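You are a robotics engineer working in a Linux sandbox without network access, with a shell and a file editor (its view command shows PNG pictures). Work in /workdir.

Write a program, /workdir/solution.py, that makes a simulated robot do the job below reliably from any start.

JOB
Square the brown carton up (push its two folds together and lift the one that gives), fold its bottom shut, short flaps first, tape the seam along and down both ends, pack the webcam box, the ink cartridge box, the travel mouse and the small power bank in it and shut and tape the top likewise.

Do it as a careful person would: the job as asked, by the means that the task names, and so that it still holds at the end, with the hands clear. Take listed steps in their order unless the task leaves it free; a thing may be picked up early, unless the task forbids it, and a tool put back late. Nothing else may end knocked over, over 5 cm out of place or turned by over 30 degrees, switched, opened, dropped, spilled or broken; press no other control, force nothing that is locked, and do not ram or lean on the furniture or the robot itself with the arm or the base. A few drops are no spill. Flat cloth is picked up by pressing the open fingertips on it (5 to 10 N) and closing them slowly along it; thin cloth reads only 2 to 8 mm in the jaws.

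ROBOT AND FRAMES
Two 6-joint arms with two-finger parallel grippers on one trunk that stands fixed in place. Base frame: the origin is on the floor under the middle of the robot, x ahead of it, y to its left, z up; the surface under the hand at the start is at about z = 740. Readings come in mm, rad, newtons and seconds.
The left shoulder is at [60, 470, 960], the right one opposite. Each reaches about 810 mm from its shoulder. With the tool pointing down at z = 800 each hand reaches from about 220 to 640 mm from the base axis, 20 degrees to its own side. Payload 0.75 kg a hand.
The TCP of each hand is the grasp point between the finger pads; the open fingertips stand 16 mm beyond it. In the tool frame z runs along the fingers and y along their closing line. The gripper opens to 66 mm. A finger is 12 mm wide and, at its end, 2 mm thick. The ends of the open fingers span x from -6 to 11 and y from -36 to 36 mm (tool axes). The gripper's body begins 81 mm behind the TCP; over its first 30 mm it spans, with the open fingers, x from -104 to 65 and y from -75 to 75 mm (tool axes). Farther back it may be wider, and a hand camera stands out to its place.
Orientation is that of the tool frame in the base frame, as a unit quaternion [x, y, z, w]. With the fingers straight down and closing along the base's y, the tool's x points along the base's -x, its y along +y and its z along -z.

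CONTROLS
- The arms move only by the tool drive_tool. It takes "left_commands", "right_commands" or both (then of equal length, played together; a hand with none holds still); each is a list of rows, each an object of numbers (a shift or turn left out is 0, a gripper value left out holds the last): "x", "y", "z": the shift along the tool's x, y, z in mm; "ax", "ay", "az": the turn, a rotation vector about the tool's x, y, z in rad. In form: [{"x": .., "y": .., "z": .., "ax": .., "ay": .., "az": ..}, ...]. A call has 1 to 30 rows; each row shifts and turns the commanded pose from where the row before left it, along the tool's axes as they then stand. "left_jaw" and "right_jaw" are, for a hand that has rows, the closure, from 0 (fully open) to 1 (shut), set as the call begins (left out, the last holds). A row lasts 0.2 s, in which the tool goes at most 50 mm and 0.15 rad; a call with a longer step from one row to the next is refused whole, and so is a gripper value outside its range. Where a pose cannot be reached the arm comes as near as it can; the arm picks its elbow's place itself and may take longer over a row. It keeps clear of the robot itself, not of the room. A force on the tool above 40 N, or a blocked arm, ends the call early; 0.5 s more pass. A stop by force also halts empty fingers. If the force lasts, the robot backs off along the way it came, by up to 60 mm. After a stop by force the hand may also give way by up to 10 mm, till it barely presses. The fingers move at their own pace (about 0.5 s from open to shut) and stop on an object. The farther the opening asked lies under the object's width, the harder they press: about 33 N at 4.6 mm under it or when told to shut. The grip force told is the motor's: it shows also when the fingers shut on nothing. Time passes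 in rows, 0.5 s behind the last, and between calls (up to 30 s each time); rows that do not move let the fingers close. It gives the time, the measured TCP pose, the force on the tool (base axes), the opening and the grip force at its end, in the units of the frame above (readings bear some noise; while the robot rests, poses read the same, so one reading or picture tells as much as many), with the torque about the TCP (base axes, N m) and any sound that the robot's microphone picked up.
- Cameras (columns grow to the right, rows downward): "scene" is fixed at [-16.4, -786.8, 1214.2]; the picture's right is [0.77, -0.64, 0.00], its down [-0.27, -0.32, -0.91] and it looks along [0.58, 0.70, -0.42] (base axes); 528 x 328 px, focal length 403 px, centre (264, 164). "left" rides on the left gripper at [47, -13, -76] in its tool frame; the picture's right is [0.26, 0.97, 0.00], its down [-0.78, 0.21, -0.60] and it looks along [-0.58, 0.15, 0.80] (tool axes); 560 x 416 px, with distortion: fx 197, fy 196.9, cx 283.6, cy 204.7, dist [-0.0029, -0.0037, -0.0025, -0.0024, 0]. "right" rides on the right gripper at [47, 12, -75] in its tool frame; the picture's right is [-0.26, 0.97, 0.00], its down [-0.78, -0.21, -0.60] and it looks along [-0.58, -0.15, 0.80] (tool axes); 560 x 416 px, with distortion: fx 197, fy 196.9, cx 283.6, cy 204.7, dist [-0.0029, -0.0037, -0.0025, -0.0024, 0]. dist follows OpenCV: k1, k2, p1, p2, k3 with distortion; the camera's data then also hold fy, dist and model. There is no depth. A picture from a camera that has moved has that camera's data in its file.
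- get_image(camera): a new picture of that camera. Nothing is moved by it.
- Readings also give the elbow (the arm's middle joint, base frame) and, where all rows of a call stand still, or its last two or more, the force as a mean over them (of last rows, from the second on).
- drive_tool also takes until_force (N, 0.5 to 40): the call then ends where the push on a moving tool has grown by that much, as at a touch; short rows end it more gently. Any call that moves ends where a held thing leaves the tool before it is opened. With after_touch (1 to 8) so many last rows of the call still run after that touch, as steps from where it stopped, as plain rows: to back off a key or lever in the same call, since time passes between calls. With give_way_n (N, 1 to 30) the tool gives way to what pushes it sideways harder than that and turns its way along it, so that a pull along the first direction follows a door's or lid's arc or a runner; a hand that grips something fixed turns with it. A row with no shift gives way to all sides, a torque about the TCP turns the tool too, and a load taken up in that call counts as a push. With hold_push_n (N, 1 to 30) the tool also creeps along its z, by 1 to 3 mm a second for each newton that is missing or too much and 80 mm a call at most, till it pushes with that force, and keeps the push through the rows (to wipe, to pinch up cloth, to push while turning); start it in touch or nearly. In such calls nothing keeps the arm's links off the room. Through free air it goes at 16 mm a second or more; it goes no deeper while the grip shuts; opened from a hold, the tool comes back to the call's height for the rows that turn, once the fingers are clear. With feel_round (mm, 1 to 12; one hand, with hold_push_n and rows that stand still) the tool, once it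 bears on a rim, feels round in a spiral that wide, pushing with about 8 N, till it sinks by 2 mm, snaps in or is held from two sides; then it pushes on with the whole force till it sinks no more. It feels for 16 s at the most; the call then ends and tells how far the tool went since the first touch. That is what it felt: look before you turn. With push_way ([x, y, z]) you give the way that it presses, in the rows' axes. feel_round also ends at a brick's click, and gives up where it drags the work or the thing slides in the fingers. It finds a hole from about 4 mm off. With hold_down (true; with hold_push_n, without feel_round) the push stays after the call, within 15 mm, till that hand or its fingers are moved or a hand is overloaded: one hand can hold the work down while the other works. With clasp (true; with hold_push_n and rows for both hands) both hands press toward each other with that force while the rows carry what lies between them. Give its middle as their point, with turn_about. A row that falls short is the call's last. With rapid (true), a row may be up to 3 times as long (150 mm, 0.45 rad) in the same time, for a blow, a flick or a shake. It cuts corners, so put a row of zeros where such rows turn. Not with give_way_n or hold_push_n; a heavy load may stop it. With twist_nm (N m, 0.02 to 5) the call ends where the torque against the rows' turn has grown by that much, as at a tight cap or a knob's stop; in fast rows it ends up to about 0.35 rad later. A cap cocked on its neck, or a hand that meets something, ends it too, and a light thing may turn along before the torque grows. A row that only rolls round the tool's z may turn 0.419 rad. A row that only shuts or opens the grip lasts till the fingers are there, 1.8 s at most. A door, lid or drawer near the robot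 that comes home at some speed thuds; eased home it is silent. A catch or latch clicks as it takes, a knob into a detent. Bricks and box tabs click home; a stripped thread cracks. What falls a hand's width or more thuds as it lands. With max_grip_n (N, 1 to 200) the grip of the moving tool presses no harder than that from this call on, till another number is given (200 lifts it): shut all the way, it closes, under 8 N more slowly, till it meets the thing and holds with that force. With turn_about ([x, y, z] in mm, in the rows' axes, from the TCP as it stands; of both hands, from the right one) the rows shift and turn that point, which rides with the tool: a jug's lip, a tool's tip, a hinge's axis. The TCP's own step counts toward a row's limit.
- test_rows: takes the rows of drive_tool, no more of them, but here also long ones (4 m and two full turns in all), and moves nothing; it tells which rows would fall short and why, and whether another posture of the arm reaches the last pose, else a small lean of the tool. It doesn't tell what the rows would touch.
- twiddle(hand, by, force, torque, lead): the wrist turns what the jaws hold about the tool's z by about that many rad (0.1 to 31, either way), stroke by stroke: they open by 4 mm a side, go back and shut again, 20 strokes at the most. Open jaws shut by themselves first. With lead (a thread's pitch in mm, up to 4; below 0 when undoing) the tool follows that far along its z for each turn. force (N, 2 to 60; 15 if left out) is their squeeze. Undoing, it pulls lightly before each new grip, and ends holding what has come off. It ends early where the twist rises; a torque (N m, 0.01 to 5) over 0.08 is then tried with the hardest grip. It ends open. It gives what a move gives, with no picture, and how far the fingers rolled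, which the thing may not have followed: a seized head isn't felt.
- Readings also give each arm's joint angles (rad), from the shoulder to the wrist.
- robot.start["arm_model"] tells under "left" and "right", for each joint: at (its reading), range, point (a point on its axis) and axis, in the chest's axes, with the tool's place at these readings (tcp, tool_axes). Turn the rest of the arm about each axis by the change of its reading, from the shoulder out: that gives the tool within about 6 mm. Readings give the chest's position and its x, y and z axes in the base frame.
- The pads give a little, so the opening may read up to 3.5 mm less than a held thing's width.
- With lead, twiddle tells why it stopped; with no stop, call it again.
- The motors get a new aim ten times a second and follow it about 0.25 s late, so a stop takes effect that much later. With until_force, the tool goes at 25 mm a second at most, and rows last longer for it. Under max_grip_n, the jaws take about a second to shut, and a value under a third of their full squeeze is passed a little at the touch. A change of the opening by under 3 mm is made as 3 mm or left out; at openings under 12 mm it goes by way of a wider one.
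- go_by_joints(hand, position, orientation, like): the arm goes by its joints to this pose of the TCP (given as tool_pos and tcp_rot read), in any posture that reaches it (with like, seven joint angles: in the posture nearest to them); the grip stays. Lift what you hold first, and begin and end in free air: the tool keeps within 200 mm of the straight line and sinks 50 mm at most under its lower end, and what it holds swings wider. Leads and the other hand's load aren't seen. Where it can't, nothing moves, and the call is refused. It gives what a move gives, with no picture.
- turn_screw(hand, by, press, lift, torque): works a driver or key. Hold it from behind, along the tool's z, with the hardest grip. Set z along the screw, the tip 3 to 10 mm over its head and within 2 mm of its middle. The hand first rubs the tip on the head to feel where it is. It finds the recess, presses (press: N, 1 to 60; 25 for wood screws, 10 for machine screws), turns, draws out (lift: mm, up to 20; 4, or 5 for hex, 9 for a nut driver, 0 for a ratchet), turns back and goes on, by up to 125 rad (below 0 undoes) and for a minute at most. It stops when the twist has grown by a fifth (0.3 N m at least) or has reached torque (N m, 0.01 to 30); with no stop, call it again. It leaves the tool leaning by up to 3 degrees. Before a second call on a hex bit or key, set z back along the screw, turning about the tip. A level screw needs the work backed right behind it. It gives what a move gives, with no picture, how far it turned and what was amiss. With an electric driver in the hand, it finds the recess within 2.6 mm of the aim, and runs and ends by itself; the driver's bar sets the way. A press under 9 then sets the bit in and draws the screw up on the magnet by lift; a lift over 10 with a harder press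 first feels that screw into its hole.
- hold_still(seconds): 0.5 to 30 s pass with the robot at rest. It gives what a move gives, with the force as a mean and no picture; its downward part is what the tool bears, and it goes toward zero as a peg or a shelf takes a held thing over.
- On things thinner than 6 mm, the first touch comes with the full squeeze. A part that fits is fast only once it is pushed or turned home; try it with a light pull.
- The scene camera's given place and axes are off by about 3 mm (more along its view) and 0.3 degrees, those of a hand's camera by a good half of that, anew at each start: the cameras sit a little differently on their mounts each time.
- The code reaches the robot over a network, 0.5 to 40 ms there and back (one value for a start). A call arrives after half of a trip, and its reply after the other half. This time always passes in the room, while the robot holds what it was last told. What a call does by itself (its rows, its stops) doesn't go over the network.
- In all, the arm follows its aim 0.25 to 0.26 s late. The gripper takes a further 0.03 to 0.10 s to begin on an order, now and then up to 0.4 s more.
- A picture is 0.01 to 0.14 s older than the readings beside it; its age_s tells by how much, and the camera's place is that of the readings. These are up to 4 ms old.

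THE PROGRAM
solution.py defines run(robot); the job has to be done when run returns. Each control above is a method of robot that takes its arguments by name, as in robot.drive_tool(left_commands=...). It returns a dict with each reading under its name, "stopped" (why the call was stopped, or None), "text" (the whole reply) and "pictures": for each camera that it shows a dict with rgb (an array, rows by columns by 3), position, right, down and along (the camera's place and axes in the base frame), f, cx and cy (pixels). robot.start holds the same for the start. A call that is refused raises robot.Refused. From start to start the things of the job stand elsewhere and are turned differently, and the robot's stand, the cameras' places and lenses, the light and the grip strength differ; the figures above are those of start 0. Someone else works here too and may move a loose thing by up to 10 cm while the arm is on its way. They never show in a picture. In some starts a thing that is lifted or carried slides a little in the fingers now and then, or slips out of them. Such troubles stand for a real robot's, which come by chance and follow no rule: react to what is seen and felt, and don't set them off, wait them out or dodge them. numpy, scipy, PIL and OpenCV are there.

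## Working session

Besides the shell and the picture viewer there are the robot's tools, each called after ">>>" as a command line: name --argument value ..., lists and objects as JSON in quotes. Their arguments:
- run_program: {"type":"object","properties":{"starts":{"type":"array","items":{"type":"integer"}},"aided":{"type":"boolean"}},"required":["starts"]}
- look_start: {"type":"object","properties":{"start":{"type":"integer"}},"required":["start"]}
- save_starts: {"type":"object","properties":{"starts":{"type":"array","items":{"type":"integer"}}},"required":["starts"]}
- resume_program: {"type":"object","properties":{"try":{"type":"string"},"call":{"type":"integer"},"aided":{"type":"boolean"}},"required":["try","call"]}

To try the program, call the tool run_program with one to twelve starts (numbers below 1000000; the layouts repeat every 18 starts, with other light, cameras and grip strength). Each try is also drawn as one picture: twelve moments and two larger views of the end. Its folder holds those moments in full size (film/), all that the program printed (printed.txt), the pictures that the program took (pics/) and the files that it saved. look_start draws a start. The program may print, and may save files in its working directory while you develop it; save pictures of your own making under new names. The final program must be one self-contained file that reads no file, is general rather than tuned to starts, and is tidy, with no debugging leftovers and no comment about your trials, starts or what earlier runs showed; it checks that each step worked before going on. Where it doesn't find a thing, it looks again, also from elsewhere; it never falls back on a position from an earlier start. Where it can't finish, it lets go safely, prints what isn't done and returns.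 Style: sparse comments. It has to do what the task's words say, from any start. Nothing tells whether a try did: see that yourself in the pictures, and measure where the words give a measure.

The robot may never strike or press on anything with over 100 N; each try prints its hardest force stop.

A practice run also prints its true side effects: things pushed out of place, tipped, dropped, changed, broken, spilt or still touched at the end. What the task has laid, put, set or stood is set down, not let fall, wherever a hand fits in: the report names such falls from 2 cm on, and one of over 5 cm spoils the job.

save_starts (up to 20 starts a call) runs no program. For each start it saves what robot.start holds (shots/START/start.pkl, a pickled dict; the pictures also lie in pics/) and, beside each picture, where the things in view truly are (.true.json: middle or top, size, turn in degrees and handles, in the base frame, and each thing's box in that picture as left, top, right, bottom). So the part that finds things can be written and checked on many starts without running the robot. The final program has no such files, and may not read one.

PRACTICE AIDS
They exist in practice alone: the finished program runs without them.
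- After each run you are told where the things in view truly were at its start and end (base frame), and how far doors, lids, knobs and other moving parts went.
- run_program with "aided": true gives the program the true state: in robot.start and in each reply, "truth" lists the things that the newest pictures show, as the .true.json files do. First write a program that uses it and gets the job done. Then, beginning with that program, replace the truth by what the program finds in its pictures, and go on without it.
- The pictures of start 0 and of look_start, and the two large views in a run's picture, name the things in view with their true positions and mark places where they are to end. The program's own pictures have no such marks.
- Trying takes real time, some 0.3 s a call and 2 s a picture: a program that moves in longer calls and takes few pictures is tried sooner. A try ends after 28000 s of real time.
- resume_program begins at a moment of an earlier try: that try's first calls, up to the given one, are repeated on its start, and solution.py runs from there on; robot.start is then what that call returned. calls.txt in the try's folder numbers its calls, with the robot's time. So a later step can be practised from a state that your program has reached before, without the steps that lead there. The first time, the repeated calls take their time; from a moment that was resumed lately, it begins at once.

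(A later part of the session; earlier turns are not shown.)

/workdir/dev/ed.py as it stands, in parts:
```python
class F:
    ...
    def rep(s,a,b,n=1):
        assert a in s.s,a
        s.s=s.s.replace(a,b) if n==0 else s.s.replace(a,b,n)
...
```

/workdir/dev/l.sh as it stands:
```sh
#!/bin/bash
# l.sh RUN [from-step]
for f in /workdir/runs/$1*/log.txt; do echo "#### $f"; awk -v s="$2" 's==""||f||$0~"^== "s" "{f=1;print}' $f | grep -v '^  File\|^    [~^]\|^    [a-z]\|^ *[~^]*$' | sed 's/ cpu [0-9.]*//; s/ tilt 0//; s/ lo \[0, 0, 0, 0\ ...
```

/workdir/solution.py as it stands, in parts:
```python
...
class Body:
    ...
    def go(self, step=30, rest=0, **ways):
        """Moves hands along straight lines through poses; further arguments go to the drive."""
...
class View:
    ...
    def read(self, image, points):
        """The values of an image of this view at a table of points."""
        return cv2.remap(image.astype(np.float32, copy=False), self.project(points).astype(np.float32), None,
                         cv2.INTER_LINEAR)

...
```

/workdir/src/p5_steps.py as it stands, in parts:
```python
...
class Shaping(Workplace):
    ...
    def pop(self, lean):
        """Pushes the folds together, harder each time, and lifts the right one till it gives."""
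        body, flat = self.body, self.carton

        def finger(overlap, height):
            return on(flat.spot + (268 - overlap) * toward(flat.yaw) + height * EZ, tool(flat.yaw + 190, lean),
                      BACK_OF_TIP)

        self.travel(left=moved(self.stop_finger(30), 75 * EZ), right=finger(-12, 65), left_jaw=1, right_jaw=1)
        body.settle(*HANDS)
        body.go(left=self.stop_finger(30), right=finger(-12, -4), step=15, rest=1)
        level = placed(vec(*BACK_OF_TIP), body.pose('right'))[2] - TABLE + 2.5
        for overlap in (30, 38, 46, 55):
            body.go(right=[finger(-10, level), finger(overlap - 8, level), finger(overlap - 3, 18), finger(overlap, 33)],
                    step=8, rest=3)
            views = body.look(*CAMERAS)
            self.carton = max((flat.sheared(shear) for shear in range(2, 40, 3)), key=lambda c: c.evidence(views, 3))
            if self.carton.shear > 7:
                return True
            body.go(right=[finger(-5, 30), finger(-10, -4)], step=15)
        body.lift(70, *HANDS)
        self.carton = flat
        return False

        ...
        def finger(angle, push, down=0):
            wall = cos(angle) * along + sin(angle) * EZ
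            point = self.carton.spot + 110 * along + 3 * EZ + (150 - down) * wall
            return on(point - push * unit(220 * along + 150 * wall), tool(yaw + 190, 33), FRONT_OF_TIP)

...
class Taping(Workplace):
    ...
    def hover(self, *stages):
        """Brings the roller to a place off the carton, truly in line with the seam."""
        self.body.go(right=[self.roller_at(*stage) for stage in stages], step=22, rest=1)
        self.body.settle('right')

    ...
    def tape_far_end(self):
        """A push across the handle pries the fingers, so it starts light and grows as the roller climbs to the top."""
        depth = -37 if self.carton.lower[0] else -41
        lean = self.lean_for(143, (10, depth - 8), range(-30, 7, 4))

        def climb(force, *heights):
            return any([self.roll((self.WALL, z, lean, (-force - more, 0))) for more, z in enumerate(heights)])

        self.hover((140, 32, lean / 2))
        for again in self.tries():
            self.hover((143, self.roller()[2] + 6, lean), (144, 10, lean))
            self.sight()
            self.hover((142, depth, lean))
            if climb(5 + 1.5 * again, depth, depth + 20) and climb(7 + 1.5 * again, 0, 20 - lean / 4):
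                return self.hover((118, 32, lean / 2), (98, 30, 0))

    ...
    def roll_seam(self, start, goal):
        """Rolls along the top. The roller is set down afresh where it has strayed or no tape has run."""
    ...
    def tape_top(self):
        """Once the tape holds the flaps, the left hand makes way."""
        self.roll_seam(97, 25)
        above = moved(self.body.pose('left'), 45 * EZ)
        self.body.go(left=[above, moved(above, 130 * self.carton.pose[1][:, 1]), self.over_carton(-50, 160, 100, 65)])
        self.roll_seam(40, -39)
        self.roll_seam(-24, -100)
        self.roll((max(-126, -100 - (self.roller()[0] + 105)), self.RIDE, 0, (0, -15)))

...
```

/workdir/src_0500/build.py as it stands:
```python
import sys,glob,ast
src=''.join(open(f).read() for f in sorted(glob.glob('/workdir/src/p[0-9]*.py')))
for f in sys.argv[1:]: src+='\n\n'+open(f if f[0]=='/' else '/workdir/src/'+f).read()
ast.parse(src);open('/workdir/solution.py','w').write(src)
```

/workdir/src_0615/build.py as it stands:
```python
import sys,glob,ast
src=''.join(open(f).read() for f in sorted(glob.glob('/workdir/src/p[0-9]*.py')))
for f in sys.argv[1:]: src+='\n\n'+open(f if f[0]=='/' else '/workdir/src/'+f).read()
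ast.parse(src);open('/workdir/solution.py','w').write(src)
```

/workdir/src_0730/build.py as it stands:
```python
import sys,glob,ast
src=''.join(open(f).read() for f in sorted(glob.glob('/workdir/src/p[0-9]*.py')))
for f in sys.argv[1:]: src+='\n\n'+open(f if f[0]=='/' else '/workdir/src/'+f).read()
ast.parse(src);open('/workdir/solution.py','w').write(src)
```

```bash
cd /workdir; dev/l.sh 097 | grep -v '^ b ' | head -70
```

```text
#### /workdir/runs/097_start110/log.txt

 545 820s straddle height 2
== seal2 call 545 clock 820.2 real 0
 549 822s locate q 0.66 [357.4 -60.4 792.4] yaw -29.1 sh 90 up [90,90,90,90] lo [90,90,90,90]  err [ 1.5 -2.7] 0.1
 552 826s gun at [ 402.8 -606.6] 19 true [403.0,-605.0,769.0]
 567 856s gun q 0.69 seen [110. 7. 54.] was [110. -11. 54.] piv 43/49 lean 3 side 5  err true [112. 11. 54.] box [ 3. -3.] 0.7
 567 856s hang piv 50 [35. 2. -6.] F 26.3
 574 862s gun q 0.54 seen [150. 3. 10.] was [150. 3. 10.] piv 49/49 lean -22 side -0  err true [148. 4. 10.] box [-2. -2.] -0.4
 578 867s roll [124,-37,-22,[-5.0,0.0]] rip [122. 2. -31.] op 22.0  err true [127. 2. -35.] box [-2. -2.] -0.4
 580 868s roll [124,-17,-22,[-6.0,0.0]] - [112. -1. -15.] op 22.9  err true [129. -3. -27.] box [-2. -2.] -0.4
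 582 869s roll [124,0,-22,[-7.0,0.0]] rip [110. 1. 3.] op 23.2  err true [126. 0. -9.] box [-2. -2.] -0.4
 584 870s roll [124,26.0,-22,[-8.0,0.0]] rip [72. 7. 35.] op 22.0  err true [73. 6. 29.] box [-2. -2.] -0.4
 590 874s gun q 0.65 seen [99. -5. 27.] was [99. -5. 28.] piv 49/49 lean 0 side 2  err true [100. -4. 26.] box [-2. -0.] 0.8
 592 877s roll [92,12,0,[0,-15]] - [103. 6. 13.] op 21.8
 !! 593 878.9 ['heard: rip,rip']
 593 879s roll [25,12,0,[0,-15]] rip,rip [39. 4. 13.] op 21.8
 596 883s gun q 0.60 seen [42. -9. 11.] was [42. 1. 13.] piv 49/46 lean 2 side -1  err true [34. -2. 12.] box [-4. 3.] 1.4
 601 886s gun q 0.57 seen [45. 0. 30.] was [45. 2. 29.] piv 46/46 lean 0 side 1  err true [37. 4. 30.] box [-5. 3.] 1.1
 604 890s roll [35,12,0,[0,-15]] - [41. 1. 12.] op 21.8
 605 892s roll [-39,12,0,[0,-15]] rip [-27. 3. 12.] op 21.8
 607 892s gun q 0.64 seen [-28. -6. 6.] was [-29. 0. 12.] piv 46/44 lean 2 side 2  err true [-36. 6. 13.] box [-3. 3.] -0.6
 612 896s gun q 0.55 seen [-31. 5. 40.] was [-31. 3. 36.] piv 44/44 lean -0 side 1  err true [-35. 14. 42.] box [-3. 2.] -0.7
 615 899s roll [-29,12,0,[0,-15]] rip [-20. -0. 11.] op 21.8
 616 901s roll [-100,12,0,[0,-15]] rip [-83. 4. 11.] op 21.8
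 617 902s roll [-122.0,12,0,[0,-15]] rip [-115. -7. 2.] op 21.8  err true [-122. 1. 5.] box [-3. 1.] -0.8
 624 913s gun q 0.59 seen [-146. 13. 7.] was [-148. 6. 8.] piv 44/46 lean 64 side 4  err true [-148. 8. 5.] box [ 1. -3.] 0.5
 633 927s roll [-124,-14,64,[6.0,0.0]] rip [-115. -4. -21.] op 22.0  err true [-123. -9. -28.] box [-3. -1.] 0.6
 635 928s roll [-124,-29.0,64,[6.0,0.0]] - [-114. -2. -28.] op 22.0  err true [-125. -7. -36.] box [-3. -1.] 0.4
 641 934s roll [-124,-30,64,[7.0,0.0]] rip [-111. -1. -36.] op 22.3  err true [-124. -4. -47.] box [-3. -1.] 0.4
 !! 643 935.1 ['heard: snap,rip']
 643 935s roll [-124,-43.0,64,[7.0,0.0]] snap,rip [-110. -1. -42.] op 22.6  err true [-124. -5. -54.] box [-3. -1.] 0.4
 !! 647 940.9 ['heard: snap']
== close2 call 657 clock 964.5 real 207
 662 973s locate q 0.48 [355.1 -60.5 792.4] yaw -29.2 sh 90 up [90,90,90,90] lo [90,90,90,90]  err [-0.9 -1.2] -0.3
 662 973s tape [64,212,104]
== tidy call 666 clock 976.8 real 218
 669 980s gun at [ 408.5 -604.4] 17 true [409.0,-603.0,769.0]
DONE [355.9 -58.6 792.4] yaw -29.1 sh 88 up [90,90,90,90] lo [90,90,90,90]
end call 669 clock 980.4 real 222
```

```bash
cd /workdir; for f in runs/08[2-9]*/log.txt runs/09*/log.txt; do grep -B2 -A1 'roll \[92, 12' $f | tr -s ' ' | awk -v f=$f '/err true/{t=$0; sub(/.*true/,"",t); sub(/box.*/,"",t)} /gun q/{s=$0; sub(/.*seen/,"",s); sub(/was.*/,"",s)} /roll \[92/{r=$0; sub(/.*-15\]\]/,"",r); sub(/op.*/,"",r); print substr(f,6,11), s, t, r}'; done | tr -d '[].' | awk '{printf "%s s%s,%s t%s,%s %s r%s,%s | ", $1,$2,$4,$5,$7,$8,$9,$11; if(NR%3==0)print ""}'
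```

```text
082_start55 s94,26 t99,28 - r105,9 | 082_start55 s97,26 t102,28 - r100,9 | 082_start56 s92,28 t98,28 - r108,11 | 
082_start57 s96,28 t95,29 rip r104,12 | 082_start57 s95,30 t97,29 - r99,12 | 082_start57 s96,29 t98,29 - r107,11 | 
082_start57 s98,28 t97,28 - r101,12 | 082_start57 s96,30 t99,29 - r102,13 | 082_start57 s96,32 t102,32 - r108,12 | 
082_start60 s97,26 t94,30 - r101,9 | 082_start60 s95,26 t99,30 - r101,8 | 082_start60 s99,26 t105,29 - r101,8 | 
082_start61 s102,27 t99,34 - r99,5 | 082_start61 s99,28 t104,34 - r99,6 | 082_start63 s100,24 t101,25 - r99,10 | 
082_start63 s94,29 t100,31 - r105,10 | 082_start65 s99,30 t100,29 - r103,12 | 082_start65 s99,28 t107,27 - r99,13 | 
082_start66 s99,28 t100,28 - r100,11 | 082_start66 s99,33 t108,34 - r105,10 | 082_start66 s100,34 t105,36 - r102,11 | 
082_start66 s102,34 t108,34 - r99,11 | 082_start68 s117,27 t94,29 rip r107,14 | 082_start69 s97,29 t102,36 - r102,6 | 
082_start69 s99,30 t107,30 - r100,11 | 082_start70 s105,29 t103,27 - r101,12 | 082_start70 s93,27 t102,26 - r105,12 | 
082_start71 s98,26 t106,26 - r103,11 | 082_start71 s94,26 t99,26 rip r97,12 | 085_start54 s93,30 t93,32 - r105,10 | 
085_start54 s97,32 t96,34 rip r102,9 | 085_start56 s99,31 t101,36 - r99,7 | 085_start56 s97,27 t98,27 - r100,12 | 
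085_start57 s98,29 t99,27 - r107,12 | 085_start57 s97,32 t99,32 - r104,12 | 085_start59 s96,27 t97,26 - r102,14 | 
085_start59 s99,26 t102,24 rip r102,14 | 085_start60 s99,26 t98,29 rip r104,9 | 085_start60 s98,26 t100,29 - r102,8 | 
085_start63 s98,28 t98,29 - r104,10 | 085_start63 s98,29 t100,29 - r103,11 | 085_start67 s97,27 t96,29 - r100,9 | 
085_start67 s97,29 t97,31 - r98,10 | 085_start71 s102,27 t99,28 - r102,11 | 085_start71 s92,29 t104,29 - r98,12 | 
085_start73 s98,27 t98,29 - r100,11 | 085_start73 s97,30 t99,30 - r100,12 | 085_start76 s98,26 t98,24 - r100,14 | 
085_start76 s100,32 t103,29 - r103,14 | 085_start82 s99,29 t104,30 rip r101,10 | 085_start82 s97,27 t102,30 - r103,10 | 
089_start68 s117,28 t95,29 rip r100,12 | 090_start54 s97,32 t92,34 rip r103,10 | 097_start11 s99,27 t100,26 - r103,13 | 
```

```bash
cd /workdir; for r in 082_start68 089_start68 082_start60; do echo "# $r"; dev/l.sh $r | grep -A3 -B3 'roll \[92,12' | cut -c1-150 | head -8;  dev/l.sh $r | grep ' tape \['; done
```

```text
# 082_start68
 362 495s roll [124,0,-18,[-7.0,0.0]] rip [111. -1. 10.] op 23.2  err true [125. 3. -1.] box [-1. 2.] 0.2
 364 496s roll [124,24.0,-18,[-8.0,0.0]] rip [67. 11. 46.] op 22.0  err true [65. 17. 41.] box [-1. 2.] 0.2
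 369 499s gun q 0.61 seen [117. 4. 27.] was [117. -1. 31.] piv 43/44 lean 0 side 3  err true [94. 7. 29.] box [-19. 13.] 0.4
 373 504s roll [92,12,0,[0,-15]] rip [107. 4. 14.] op 21.8
 374 506s roll [25,12,0,[0,-15]] rip [43. 4. 13.] op 21.8
 377 509s gun q 0.56 seen [24. 0. 18.] was [24. 3. 13.] piv 44/43 lean 2 side 1  err true [15. -1. 15.] box [-3. 3.] -0.9
 378 511s roll [-39,12,0,[0,-15]] rip [-20. 4. 18.] op 21.8
 426 575s tape [60,212,56]
# 089_start68
 327 434s roll [124,0,-6,[-7.0,0.0]] rip [110. 0. -1.] op 23.0  err true [124. -1. -6.] box [-1. 0.] -0.3
 329 435s roll [124,22.0,-6,[-8.0,0.0]] rip [65. 9. 37.] op 21.8  err true [64. 8. 34.] box [-1. 0.] -0.3
 334 437s gun q 0.62 seen [117. -3. 28.] was [117. -2. 30.] piv 50/50 lean -0 side 1  err true [95. -0. 29.] box [-19. 10.] 0.7
 336 440s roll [92,12,0,[0,-15]] rip [100. -0. 12.] op 21.8
 337 442s roll [25,12,0,[0,-15]] rip [39. -1. 11.] op 21.8
 340 445s gun q 0.58 seen [21. -8. 15.] was [21. -4. 11.] piv 50/49 lean 2 side 1  err true [14. -5. 13.] box [-3. 4.] -0.9
 345 449s gun q 0.59 seen [20. 2. 32.] was [20. 1. 35.] piv 49/49 lean -1 side 5  err true [12. 1. 33.] box [-4. 4.] -1.2
 405 536s tape [64,212,60]
# 082_start60
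 317 416s roll [124,0,-30,[-7.0,0.0]] rip [109. 1. -10.] op 23.8  err true [126. -4. -26.] box [-1. -5.] -1.0
 319 418s roll [124,28.0,-30,[-8.0,0.0]] rip [102. 3. 25.] op 24.2  err true [121. -6. 5.] box [-1. -5.] -1.0
 325 422s gun q 0.58 seen [97. -4. 26.] was [97. -1. 31.] piv 43/42 lean 0 side 1  err true [94. -5. 30.] box [-1. -5.] -1.1
 327 425s roll [92,12,0,[0,-15]] - [101. 0. 9.] op 21.8
 328 427s roll [25,12,0,[0,-15]] rip [39. 3. 9.] op 21.8
 331 430s gun q 0.48 seen [37. 0. 9.] was [37. 5. 9.] piv 42/41 lean 3 side 1  err true [33. -3. 13.] box [-2. -9.] -0.9
 !! 332 432.6 ['heard: rip,rip']
--
 379 498s tape [56,212,48]
 783 989s tape [32,212,16]
 904 1138s tape [48,212,68]
```

```bash
cd /workdir; export OMP_NUM_THREADS=1 OPENBLAS_NUM_THREADS=1; python - <<'E'
exec(open('dev/ed.py').read())
with F('src/p5_steps.py') as f:
    f.rep("self.hover((118, 32, lean / 2), (98, 30, 0))","self.hover((118, 32, lean / 2), (90, 30, 0))")
    f.rep("self.roll_seam(97, 25)","self.roll_seam(89, 20)")
    f.rep("self.roll_seam(40, -39)","self.roll_seam(36, -39)")
    f.rep('''            body.go(right=[finger(-10, level), finger(overlap - 8, level), finger(overlap - 3, 18), finger(overlap, 33)],
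                    step=8, rest=3)''','''            stages = (-10, level), (overlap - 8, level), (overlap - 3, 18), (overlap, 33)
            body.go(right=[finger(*stage) for stage in stages], step=8, rest=3)''')
E
python src/build.py; awk 'length>120{print FILENAME": "FNR}' solution.py; python -m pyflakes solution.py 2>&1 | head; python -c "import ast;ast.parse(open('solution.py').read())"; wc -l solution.py; cp solution.py final_098.py
```

```text
python3.13: No module named pyflakes
2039 solution.py
```

>>> run_program --starts '[120,121,122,123,124,125,126,127,128,129,130,131]'

```text
start 120: the program ran to its end; ended at 959 s after 649 calls; force stops 0; side effects: none; picture: runs/098_start120/film.png
truly, at the start (base frame, mm): brown carton middle [378.0, -85.0, 742.0], turned -90.0 degrees; webcam box middle [570.0, 50.0, 765.0], turned 130.0 degrees; brown carton inside top [333.0, -85.0, 818.0], turned -90.0 degrees; ink cartridge box middle [380.0, 220.0, 764.0], turned 66.0 degrees; travel mouse middle [430.0, 61.0, 756.0], turned 87.0 degrees; small power bank middle [529.0, 251.0, 751.0], turned -70.0 degrees; brown carton left wall middle [378.0, -50.0, 748.0], turned to 2.0 degrees (shut 90.0, open 0.0); brown carton left bottom flap middle [293.0, -50.0, 748.0], turned to 0.0 degrees (shut 90.0, open 0.0); brown carton front bottom flap middle [289.0, -85.0, 742.0], turned to 0.0 degrees (shut 90.0, open 0.0); brown carton back wall middle [378.0, -235.0, 751.0], turned to 178.0 degrees (shut 90.0, open 0.0); brown carton left top flap middle [463.0, -50.0, 748.0], turned to 0.0 degrees (shut 90.0, open 0.0); brown carton back bottom flap middle [289.0, -235.0, 751.0], turned to 0.0 degrees (shut 90.0, open 0.0); brown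 carton front top flap middle [467.0, -85.0, 742.0], turned to 0.0 degrees (shut 90.0, open 0.0); brown carton back top flap middle [467.0, -235.0, 751.0], turned to 0.0 degrees (shut 90.0, open 0.0)
truly, at the end (base frame, mm): brown carton middle [393.0, 9.0, 792.0], turned -29.0 degrees; blue tape gun middle [408.0, -486.0, 769.0], turned 10.0 degrees; brown carton left top flap middle [294.0, -23.0, 839.0], turned to 90.1 degrees (shut 90.0, open 0.0); brown carton left wall middle [260.0, -5.0, 792.0], turned to 88.3 degrees (shut 90.0, open 0.0); brown carton front top flap middle [375.0, -25.0, 843.0], turned to 90.3 degrees (shut 90.0, open 0.0); black power plug middle [467.0, -709.0, 746.0], turned -90.0 degrees; black power lead middle [373.0, -740.0, 743.0]; brown carton back top flap middle [341.0, -94.0, 843.0], turned to 90.3 degrees (shut 90.0, open 0.0); black power plug middle [467.0, -771.0, 746.0], turned -90.0 degrees; brown carton right top flap middle [422.0, -96.0, 839.0], turned to 90.0 degrees (shut 90.0, open 0.0); brown carton back wall middle [322.0, -128.0, 792.0], turned to 91.7 degrees (shut 90.0, open 0.0); yellow network plug middle [469.0, -839.0, 746.0], turned -90.0 degrees
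truly, parts that move: brown carton left wall turns from 90 (shut) to 0 (open) degrees: 2 at the start, 2 to 135 on the way, 88.3 at the end; brown carton left bottom flap turns from 90 (shut) to 0 (open) degrees: 0 at the start, 0 to 149.7 on the way, 89.7 at the end; brown carton front bottom flap turns from 90 (shut) to 0 (open) degrees: 0 at the start, -2.8 to 90.4 on the way, 90.1 at the end; brown carton back wall turns from 90 (shut) to 0 (open) degrees: 178 at the start, 45 to 178 on the way, 91.7 at the end; brown carton left top flap turns from 90 (shut) to 0 (open) degrees: 0 at the start, 0 to 151 on the way, 90.1 at the end; brown carton back bottom flap turns from 90 (shut) to 0 (open) degrees: 0 at the start, -11.6 to 90.4 on the way, 90 at the end; brown carton front top flap turns from 90 (shut) to 0 (open) degrees: 0 at the start, -0.1 to 90.4 on the way, 90.3 at the end; brown carton back top flap turns from 90 (shut) to 0 (open) degrees: 0 at the start, -13.3 to 90.4 on the way, 90.3 at the end
The job is done.

start 121: the program ran to its end; ended at 959 s after 659 calls; force stops 0; side effects: none; picture: runs/098_start121/film.png
truly, at the start (base frame, mm): brown carton middle [501.0, -37.0, 742.0], turned -84.0 degrees; webcam box middle [617.0, 174.0, 765.0], turned -30.0 degrees; brown carton inside top [457.0, -42.0, 818.0], turned -84.0 degrees; ink cartridge box middle [528.0, 272.0, 764.0], turned 177.0 degrees; travel mouse middle [496.0, 129.0, 756.0], turned 72.0 degrees; small power bank middle [341.0, 312.0, 751.0], turned 120.0 degrees; brown carton front bottom flap middle [413.0, -47.0, 742.0], turned to 0.0 degrees (shut 90.0, open 0.0); brown carton left bottom flap middle [413.0, -12.0, 748.0], turned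 to 0.0 degrees (shut 90.0, open 0.0); brown carton back bottom flap middle [429.0, -196.0, 751.0], turned to 0.0 degrees (shut 90.0, open 0.0); brown carton right bottom flap middle [437.0, -231.0, 744.0], turned to -0.0 degrees (shut 90.0, open 0.0); brown carton left wall middle [497.0, -2.0, 748.0], turned to 2.0 degrees (shut 90.0, open 0.0); brown carton back wall middle [518.0, -186.0, 751.0], turned to 178.0 degrees (shut 90.0, open 0.0); brown carton right wall middle [522.0, -221.0, 744.0], turned to 2.0 degrees (shut 90.0, open 0.0); brown carton left top flap middle [581.0, 7.0, 748.0], turned to 0.0 degrees (shut 90.0, open 0.0); brown carton front top flap middle [589.0, -27.0, 742.0], turned to 0.0 degrees (shut 90.0, open 0.0); brown carton back top flap middle [606.0, -176.0, 751.0], turned to 0.0 degrees (shut 90.0, open 0.0)
truly, at the end (base frame, mm): brown carton middle [392.0, 15.0, 792.0], turned -28.0 degrees; blue tape gun middle [461.0, -441.0, 769.0], turned 13.0 degrees; brown carton left top flap middle [291.0, -18.0, 839.0], turned to 90.0 degrees (shut 90.0, open 0.0); brown carton left wall middle [257.0, -1.0, 792.0], turned to 89.5 degrees (shut 90.0, open 0.0); brown carton front top flap middle [374.0, -19.0, 843.0], turned to 90.3 degrees (shut 90.0, open 0.0); black power plug middle [517.0, -659.0, 746.0], turned -90.0 degrees; brown carton back top flap middle [338.0, -88.0, 843.0], turned to 90.3 degrees (shut 90.0, open 0.0); black power lead middle [422.0, -690.0, 743.0]; black power plug middle [517.0, -721.0, 746.0], turned -90.0 degrees; brown carton right top flap middle [421.0, -88.0, 839.0], turned to 90.0 degrees (shut 90.0, open 0.0); brown carton back wall middle [320.0, -121.0, 792.0], turned to 90.5 degrees (shut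 90.0, open 0.0); brown carton right wall middle [454.0, -106.0, 792.0], turned to 89.5 degrees (shut 90.0, open 0.0); brown carton back bottom flap middle [338.0, -88.0, 742.0], turned to 90.0 degrees (shut 90.0, open 0.0); yellow network plug middle [518.0, -789.0, 746.0], turned -90.0 degrees
truly, parts that move: brown carton front bottom flap turns from 90 (shut) to 0 (open) degrees: 0 at the start, 0 to 90.6 on the way, 90 at the end; brown carton left bottom flap turns from 90 (shut) to 0 (open) degrees: 0 at the start, 0 to 149.7 on the way, 89.7 at the end; brown carton back bottom flap turns from 90 (shut) to 0 (open) degrees: 0 at the start, -10.9 to 90.7 on the way, 90 at the end; brown carton right bottom flap turns from 90 (shut) to 0 (open) degrees: -0 at the start, -0 to 153.8 on the way, 89.7 at the end; brown carton left wall turns from 90 (shut) to 0 (open) degrees: 2 at the start, 2 to 135 on the way, 89.5 at the end; brown carton back wall turns from 90 (shut) to 0 (open) degrees: 178 at the start, 45 to 178 on the way, 90.5 at the end; brown carton right wall turns from 90 (shut) to 0 (open) degrees: 2 at the start, 2 to 135 on the way, 89.5 at the end; brown carton left top flap turns from 90 (shut) to 0 (open) degrees: 0 at the start, 0 to 150.9 on the way, 90 at the end
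The job is done.

start 122: the program ran to its end; ended at 1016 s after 695 calls; force stops 0; side effects: none; picture: runs/098_start122/film.png
truly, at the start (base frame, mm): brown carton middle [303.0, -128.0, 742.0], turned -91.0 degrees; webcam box middle [599.0, 17.0, 765.0], turned 41.0 degrees; brown carton inside top [259.0, -127.0, 818.0], turned -91.0 degrees; ink cartridge box middle [499.0, 142.0, 764.0], turned 29.0 degrees; travel mouse middle [437.0, 48.0, 756.0], turned -103.0 degrees; small power bank middle [273.0, 110.0, 751.0], turned -91.0 degrees; brown carton back top flap middle [389.0, -279.0, 751.0], turned to 0.0 degrees (shut 90.0, open 0.0); brown carton front top flap middle [392.0, -129.0, 742.0], turned to 0.0 degrees (shut 90.0, open 0.0); brown carton left top flap middle [389.0, -94.0, 748.0], turned to 0.0 degrees (shut 90.0, open 0.0); brown carton back wall middle [300.0, -277.0, 751.0], turned to 178.0 degrees (shut 90.0, open 0.0); brown carton left wall middle [304.0, -93.0, 748.0], turned to 2.0 degrees (shut 90.0, open 0.0); brown carton back bottom flap middle [212.0, -276.0, 751.0], turned to 0.0 degrees (shut 90.0, open 0.0); brown carton front bottom flap middle [215.0, -126.0, 742.0], turned to 0.0 degrees (shut 90.0, open 0.0); brown carton left bottom flap middle [219.0, -91.0, 748.0], turned to 0.0 degrees (shut 90.0, open 0.0); blue tape gun middle [432.0, -560.0, 769.0], turned 34.0 degrees; leaflet middle [768.0, -265.0, 873.0], turned -92.0 degrees
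truly, at the end (base frame, mm): brown carton middle [395.0, 6.0, 792.0], turned -29.0 degrees; blue tape gun middle [431.0, -564.0, 769.0], turned 34.0 degrees; brown carton left top flap middle [296.0, -26.0, 839.0], turned to 90.0 degrees (shut 90.0, open 0.0); brown carton left wall middle [262.0, -9.0, 792.0], turned to 88.1 degrees (shut 90.0, open 0.0); brown carton front top flap middle [377.0, -28.0, 843.0], turned to 90.3 degrees (shut 90.0, open 0.0); brown carton back top flap middle [344.0, -98.0, 843.0], turned to 90.3 degrees (shut 90.0, open 0.0); black power plug middle [467.0, -809.0, 746.0], turned -90.0 degrees; black power lead middle [373.0, -840.0, 743.0]; brown carton right top flap middle [424.0, -99.0, 839.0], turned to 90.0 degrees (shut 90.0, open 0.0); black power plug middle [467.0, -871.0, 746.0], turned -90.0 degrees; brown carton back wall middle [325.0, -131.0, 792.0], turned to 91.9 degrees (shut 90.0, open 0.0)
truly, parts that move: brown carton back top flap turns from 90 (shut) to 0 (open) degrees: 0 at the start, -13.1 to 90.3 on the way, 90.3 at the end; brown carton front top flap turns from 90 (shut) to 0 (open) degrees: 0 at the start, -0.6 to 90.3 on the way, 90.3 at the end; brown carton left top flap turns from 90 (shut) to 0 (open) degrees: 0 at the start, 0 to 150.3 on the way, 90 at the end; brown carton back wall turns from 90 (shut) to 0 (open) degrees: 178 at the start, 45 to 178 on the way, 91.9 at the end; brown carton left wall turns from 90 (shut) to 0 (open) degrees: 2 at the start, 2 to 135 on the way, 88.1 at the end; brown carton back bottom flap turns from 90 (shut) to 0 (open) degrees: 0 at the start, -11.5 to 90.4 on the way, 90.1 at the end; brown carton front bottom flap turns from 90 (shut) to 0 (open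) degrees: 0 at the start, -0.5 to 90.3 on the way, 90 at the end; brown carton left bottom flap turns from 90 (shut) to 0 (open) degrees: 0 at the start, 0 to 150 on the way, 89.7 at the end
The job is done.

start 123: the program ran to its end; ended at 1020 s after 687 calls; force stops 1, the hardest at 48 N; side effects: none; picture: runs/098_start123/film.png
truly, at the start (base frame, mm): brown carton middle [346.0, -28.0, 742.0], turned -85.0 degrees; webcam box middle [334.0, 294.0, 765.0], turned -170.0 degrees; brown carton inside top [301.0, -32.0, 818.0], turned -85.0 degrees; ink cartridge box middle [662.0, 169.0, 764.0], turned 14.0 degrees; travel mouse middle [507.0, 159.0, 756.0], turned -113.0 degrees; small power bank middle [324.0, 163.0, 751.0], turned 112.0 degrees; brown carton left wall middle [343.0, 7.0, 748.0], turned to 2.0 degrees (shut 90.0, open 0.0); brown carton back wall middle [358.0, -178.0, 751.0], turned to 178.0 degrees (shut 90.0, open 0.0); brown carton front bottom flap middle [257.0, -35.0, 742.0], turned to 0.0 degrees (shut 90.0, open 0.0); brown carton left bottom flap middle [258.0, 0.0, 748.0], turned to 0.0 degrees (shut 90.0, open 0.0); brown carton back bottom flap middle [269.0, -185.0, 751.0], turned to 0.0 degrees (shut 90.0, open 0.0); brown carton front top flap middle [434.0, -21.0, 742.0], turned to 0.0 degrees (shut 90.0, open 0.0); brown carton left top flap middle [428.0, 14.0, 748.0], turned to 0.0 degrees (shut 90.0, open 0.0); brown carton back top flap middle [446.0, -170.0, 751.0], turned to 0.0 degrees (shut 90.0, open 0.0); leaflet middle [710.0, -127.0, 873.0], turned -102.0 degrees
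truly, at the end (base frame, mm): brown carton middle [396.0, 9.0, 792.0], turned -30.0 degrees; blue tape gun middle [473.0, -473.0, 769.0], turned 18.0 degrees; brown carton left top flap middle [296.0, -22.0, 839.0], turned to 89.9 degrees (shut 90.0, open 0.0); black power plug middle [517.0, -659.0, 746.0], turned -90.0 degrees; brown carton left wall middle [262.0, -4.0, 792.0], turned to 88.4 degrees (shut 90.0, open 0.0); brown carton front top flap middle [377.0, -25.0, 843.0], turned to 90.2 degrees (shut 90.0, open 0.0); black power lead middle [423.0, -690.0, 743.0]; brown carton back top flap middle [342.0, -94.0, 843.0], turned to 89.9 degrees (shut 90.0, open 0.0); black power plug middle [517.0, -721.0, 746.0], turned -90.0 degrees; brown carton right top flap middle [423.0, -96.0, 839.0], turned to 89.9 degrees (shut 90.0, open 0.0); yellow network plug middle [519.0, -789.0, 746.0], turned -90.0 degrees; brown carton back wall middle [324.0, -127.0, 792.0], turned to 91.6 degrees (shut 90.0, open 0.0); yellow network lead middle [388.0, -820.0, 743.0]; yellow network plug middle [519.0, -851.0, 746.0], turned -90.0 degrees
truly, parts that move: brown carton left wall turns from 90 (shut) to 0 (open) degrees: 2 at the start, 2 to 135 on the way, 88.4 at the end; brown carton back wall turns from 90 (shut) to 0 (open) degrees: 178 at the start, 45 to 178 on the way, 91.6 at the end; brown carton front bottom flap turns from 90 (shut) to 0 (open) degrees: 0 at the start, -5.8 to 90.4 on the way, 90 at the end; brown carton left bottom flap turns from 90 (shut) to 0 (open) degrees: 0 at the start, 0 to 149.8 on the way, 89.7 at the end; brown carton back bottom flap turns from 90 (shut) to 0 (open) degrees: 0 at the start, -10.6 to 90.4 on the way, 90 at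 the end; brown carton front top flap turns from 90 (shut) to 0 (open) degrees: 0 at the start, -1 to 90.4 on the way, 90.2 at the end; brown carton left top flap turns from 90 (shut) to 0 (open) degrees: 0 at the start, 0 to 150.9 on the way, 89.9 at the end; brown carton back top flap turns from 90 (shut) to 0 (open) degrees: 0 at the start, -6 to 90.3 on the way, 89.9 at the end
Setback: stopped in row 5 (left hand): the force on the tool passed its limit at 48 N (the readings are from after the stop); the commanded pose is now the measured one
The job is done.

start 124: the program ran to its end; ended at 1133 s after 735 calls; force stops 0; side effects: none; picture: runs/098_start124/film.png
truly, at the start (base frame, mm): brown carton middle [424.0, -103.0, 742.0], turned -104.0 degrees; webcam box middle [565.0, 74.0, 765.0], turned 14.0 degrees; brown carton inside top [381.0, -92.0, 818.0], turned -104.0 degrees; ink cartridge box middle [429.0, 208.0, 764.0], turned 50.0 degrees; travel mouse middle [450.0, 101.0, 756.0], turned -88.0 degrees; small power bank middle [301.0, 150.0, 751.0], turned -82.0 degrees; brown carton back bottom flap middle [301.0, -227.0, 751.0], turned to 0.0 degrees (shut 90.0, open 0.0); brown carton front bottom flap middle [338.0, -81.0, 742.0], turned to 0.0 degrees (shut 90.0, open 0.0); brown carton back wall middle [387.0, -248.0, 751.0], turned to 178.0 degrees (shut 90.0, open 0.0); brown carton left bottom flap middle [350.0, -48.0, 748.0], turned to 0.0 degrees (shut 90.0, open 0.0); brown carton left wall middle [432.0, -69.0, 748.0], turned to 2.0 degrees (shut 90.0, open 0.0); brown carton back top flap middle [474.0, -270.0, 751.0], turned to 0.0 degrees (shut 90.0, open 0.0); brown carton front top flap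 middle [510.0, -125.0, 742.0], turned to 0.0 degrees (shut 90.0, open 0.0); brown carton left top flap middle [515.0, -90.0, 748.0], turned to 0.0 degrees (shut 90.0, open 0.0)
truly, at the end (base frame, mm): brown carton middle [411.0, 2.0, 792.0], turned -29.0 degrees; blue tape gun middle [443.0, -567.0, 769.0], turned -2.0 degrees; brown carton left top flap middle [311.0, -29.0, 839.0], turned to 90.2 degrees (shut 90.0, open 0.0); brown carton left wall middle [278.0, -11.0, 792.0], turned to 88.5 degrees (shut 90.0, open 0.0); brown carton front top flap middle [392.0, -31.0, 843.0], turned to 90.3 degrees (shut 90.0, open 0.0); black power plug middle [517.0, -759.0, 746.0], turned -90.0 degrees; black power lead middle [422.0, -790.0, 743.0]; brown carton back top flap middle [358.0, -101.0, 843.0], turned to 90.2 degrees (shut 90.0, open 0.0); black power plug middle [517.0, -821.0, 746.0], turned -90.0 degrees; brown carton back wall middle [339.0, -134.0, 792.0], turned to 91.5 degrees (shut 90.0, open 0.0); yellow network plug middle [518.0, -889.0, 746.0], turned -90.0 degrees; yellow network lead middle [387.0, -920.0, 743.0]
truly, parts that move: brown carton back bottom flap turns from 90 (shut) to 0 (open) degrees: 0 at the start, -9.9 to 90.4 on the way, 90.1 at the end; brown carton front bottom flap turns from 90 (shut) to 0 (open) degrees: 0 at the start, -4.4 to 90.4 on the way, 90 at the end; brown carton back wall turns from 90 (shut) to 0 (open) degrees: 178 at the start, 45 to 178 on the way, 91.5 at the end; brown carton left bottom flap turns from 90 (shut) to 0 (open) degrees: 0 at the start, 0 to 150 on the way, 89.7 at the end; brown carton left wall turns from 90 (shut) to 0 (open) degrees: 2 at the start, 2 to 135 on the way, 88.5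 at the end; brown carton back top flap turns from 90 (shut) to 0 (open) degrees: 0 at the start, -12.8 to 90.4 on the way, 90.2 at the end; brown carton front top flap turns from 90 (shut) to 0 (open) degrees: 0 at the start, -3.7 to 90.4 on the way, 90.3 at the end; brown carton left top flap turns from 90 (shut) to 0 (open) degrees: 0 at the start, 0 to 151.4 on the way, 90.2 at the end
Setback: stopped in row 5 (left hand): the held thing left the tool; the commanded pose is now the measured one
Setback: stopped in row 5 (right hand): the held thing left the tool; the commanded pose is now the measured one
The job is done.

start 125: the program ran to its end; ended at 931 s after 624 calls; force stops 0; side effects: none; picture: runs/098_start125/film.png
truly, at the start (base frame, mm): brown carton middle [430.0, -156.0, 742.0], turned -78.0 degrees; webcam box middle [330.0, 61.0, 765.0], turned -174.0 degrees; brown carton inside top [386.0, -166.0, 818.0], turned -78.0 degrees; ink cartridge box middle [507.0, 255.0, 764.0], turned 125.0 degrees; travel mouse middle [452.0, 78.0, 756.0], turned -115.0 degrees; small power bank middle [588.0, 127.0, 751.0], turned 7.0 degrees; brown carton left bottom flap middle [339.0, -140.0, 748.0], turned to 0.0 degrees (shut 90.0, open 0.0); brown carton front bottom flap middle [343.0, -175.0, 742.0], turned to 0.0 degrees (shut 90.0, open 0.0); brown carton left wall middle [422.0, -122.0, 748.0], turned to 2.0 degrees (shut 90.0, open 0.0); brown carton back bottom flap middle [374.0, -321.0, 751.0], turned to 0.0 degrees (shut 90.0, open 0.0); brown carton left top flap middle [505.0, -104.0, 748.0], turned to 0.0 degrees (shut 90.0, open 0.0); brown carton back wall middle [461.0, -303.0, 751.0], turned to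 178.0 degrees (shut 90.0, open 0.0); brown carton front top flap middle [517.0, -138.0, 742.0], turned to 0.0 degrees (shut 90.0, open 0.0); brown carton back top flap middle [548.0, -284.0, 751.0], turned to 0.0 degrees (shut 90.0, open 0.0)
truly, at the end (base frame, mm): brown carton middle [401.0, 3.0, 792.0], turned -27.0 degrees; blue tape gun middle [552.0, -536.0, 769.0], turned -21.0 degrees; brown carton left top flap middle [304.0, -31.0, 839.0], turned to 90.2 degrees (shut 90.0, open 0.0); brown carton left wall middle [269.0, -15.0, 792.0], turned to 87.7 degrees (shut 90.0, open 0.0); brown carton front top flap middle [384.0, -30.0, 843.0], turned to 90.3 degrees (shut 90.0, open 0.0); black power plug middle [517.0, -759.0, 746.0], turned -90.0 degrees; brown carton back top flap middle [354.0, -102.0, 843.0], turned to 90.2 degrees (shut 90.0, open 0.0); black power lead middle [422.0, -790.0, 743.0]; black power plug middle [517.0, -821.0, 746.0], turned -90.0 degrees; brown carton right top flap middle [433.0, -101.0, 839.0], turned to 90.0 degrees (shut 90.0, open 0.0); brown carton back wall middle [336.0, -136.0, 792.0], turned to 92.3 degrees (shut 90.0, open 0.0); yellow network plug middle [518.0, -889.0, 746.0], turned -90.0 degrees
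truly, parts that move: brown carton left bottom flap turns from 90 (shut) to 0 (open) degrees: 0 at the start, 0 to 150.8 on the way, 89.7 at the end; brown carton front bottom flap turns from 90 (shut) to 0 (open) degrees: 0 at the start, 0 to 90.4 on the way, 90.1 at the end; brown carton left wall turns from 90 (shut) to 0 (open) degrees: 2 at the start, 2 to 135 on the way, 87.7 at the end; brown carton back bottom flap turns from 90 (shut) to 0 (open) degrees: 0 at the start, -12.5 to 90.4 on the way, 90 at the end; brown carton left top flap turns from 90 (shut) to 0 (open) degrees: 0 at the start, 0 to 151.5 on the way, 90.2 at the end; brown carton back wall turns from 90 (shut) to 0 (open) degrees: 178 at the start, 45 to 178 on the way, 92.3 at the end; brown carton front top flap turns from 90 (shut) to 0 (open) degrees: 0 at the start, -1.1 to 90.4 on the way, 90.3 at the end; brown carton back top flap turns from 90 (shut) to 0 (open) degrees: 0 at the start, -13.3 to 90.4 on the way, 90.2 at the end
The job is done.

start 126: the program ran to its end; ended at 1072 s after 731 calls; force stops 0; side effects: none; picture: runs/098_start126/film.png
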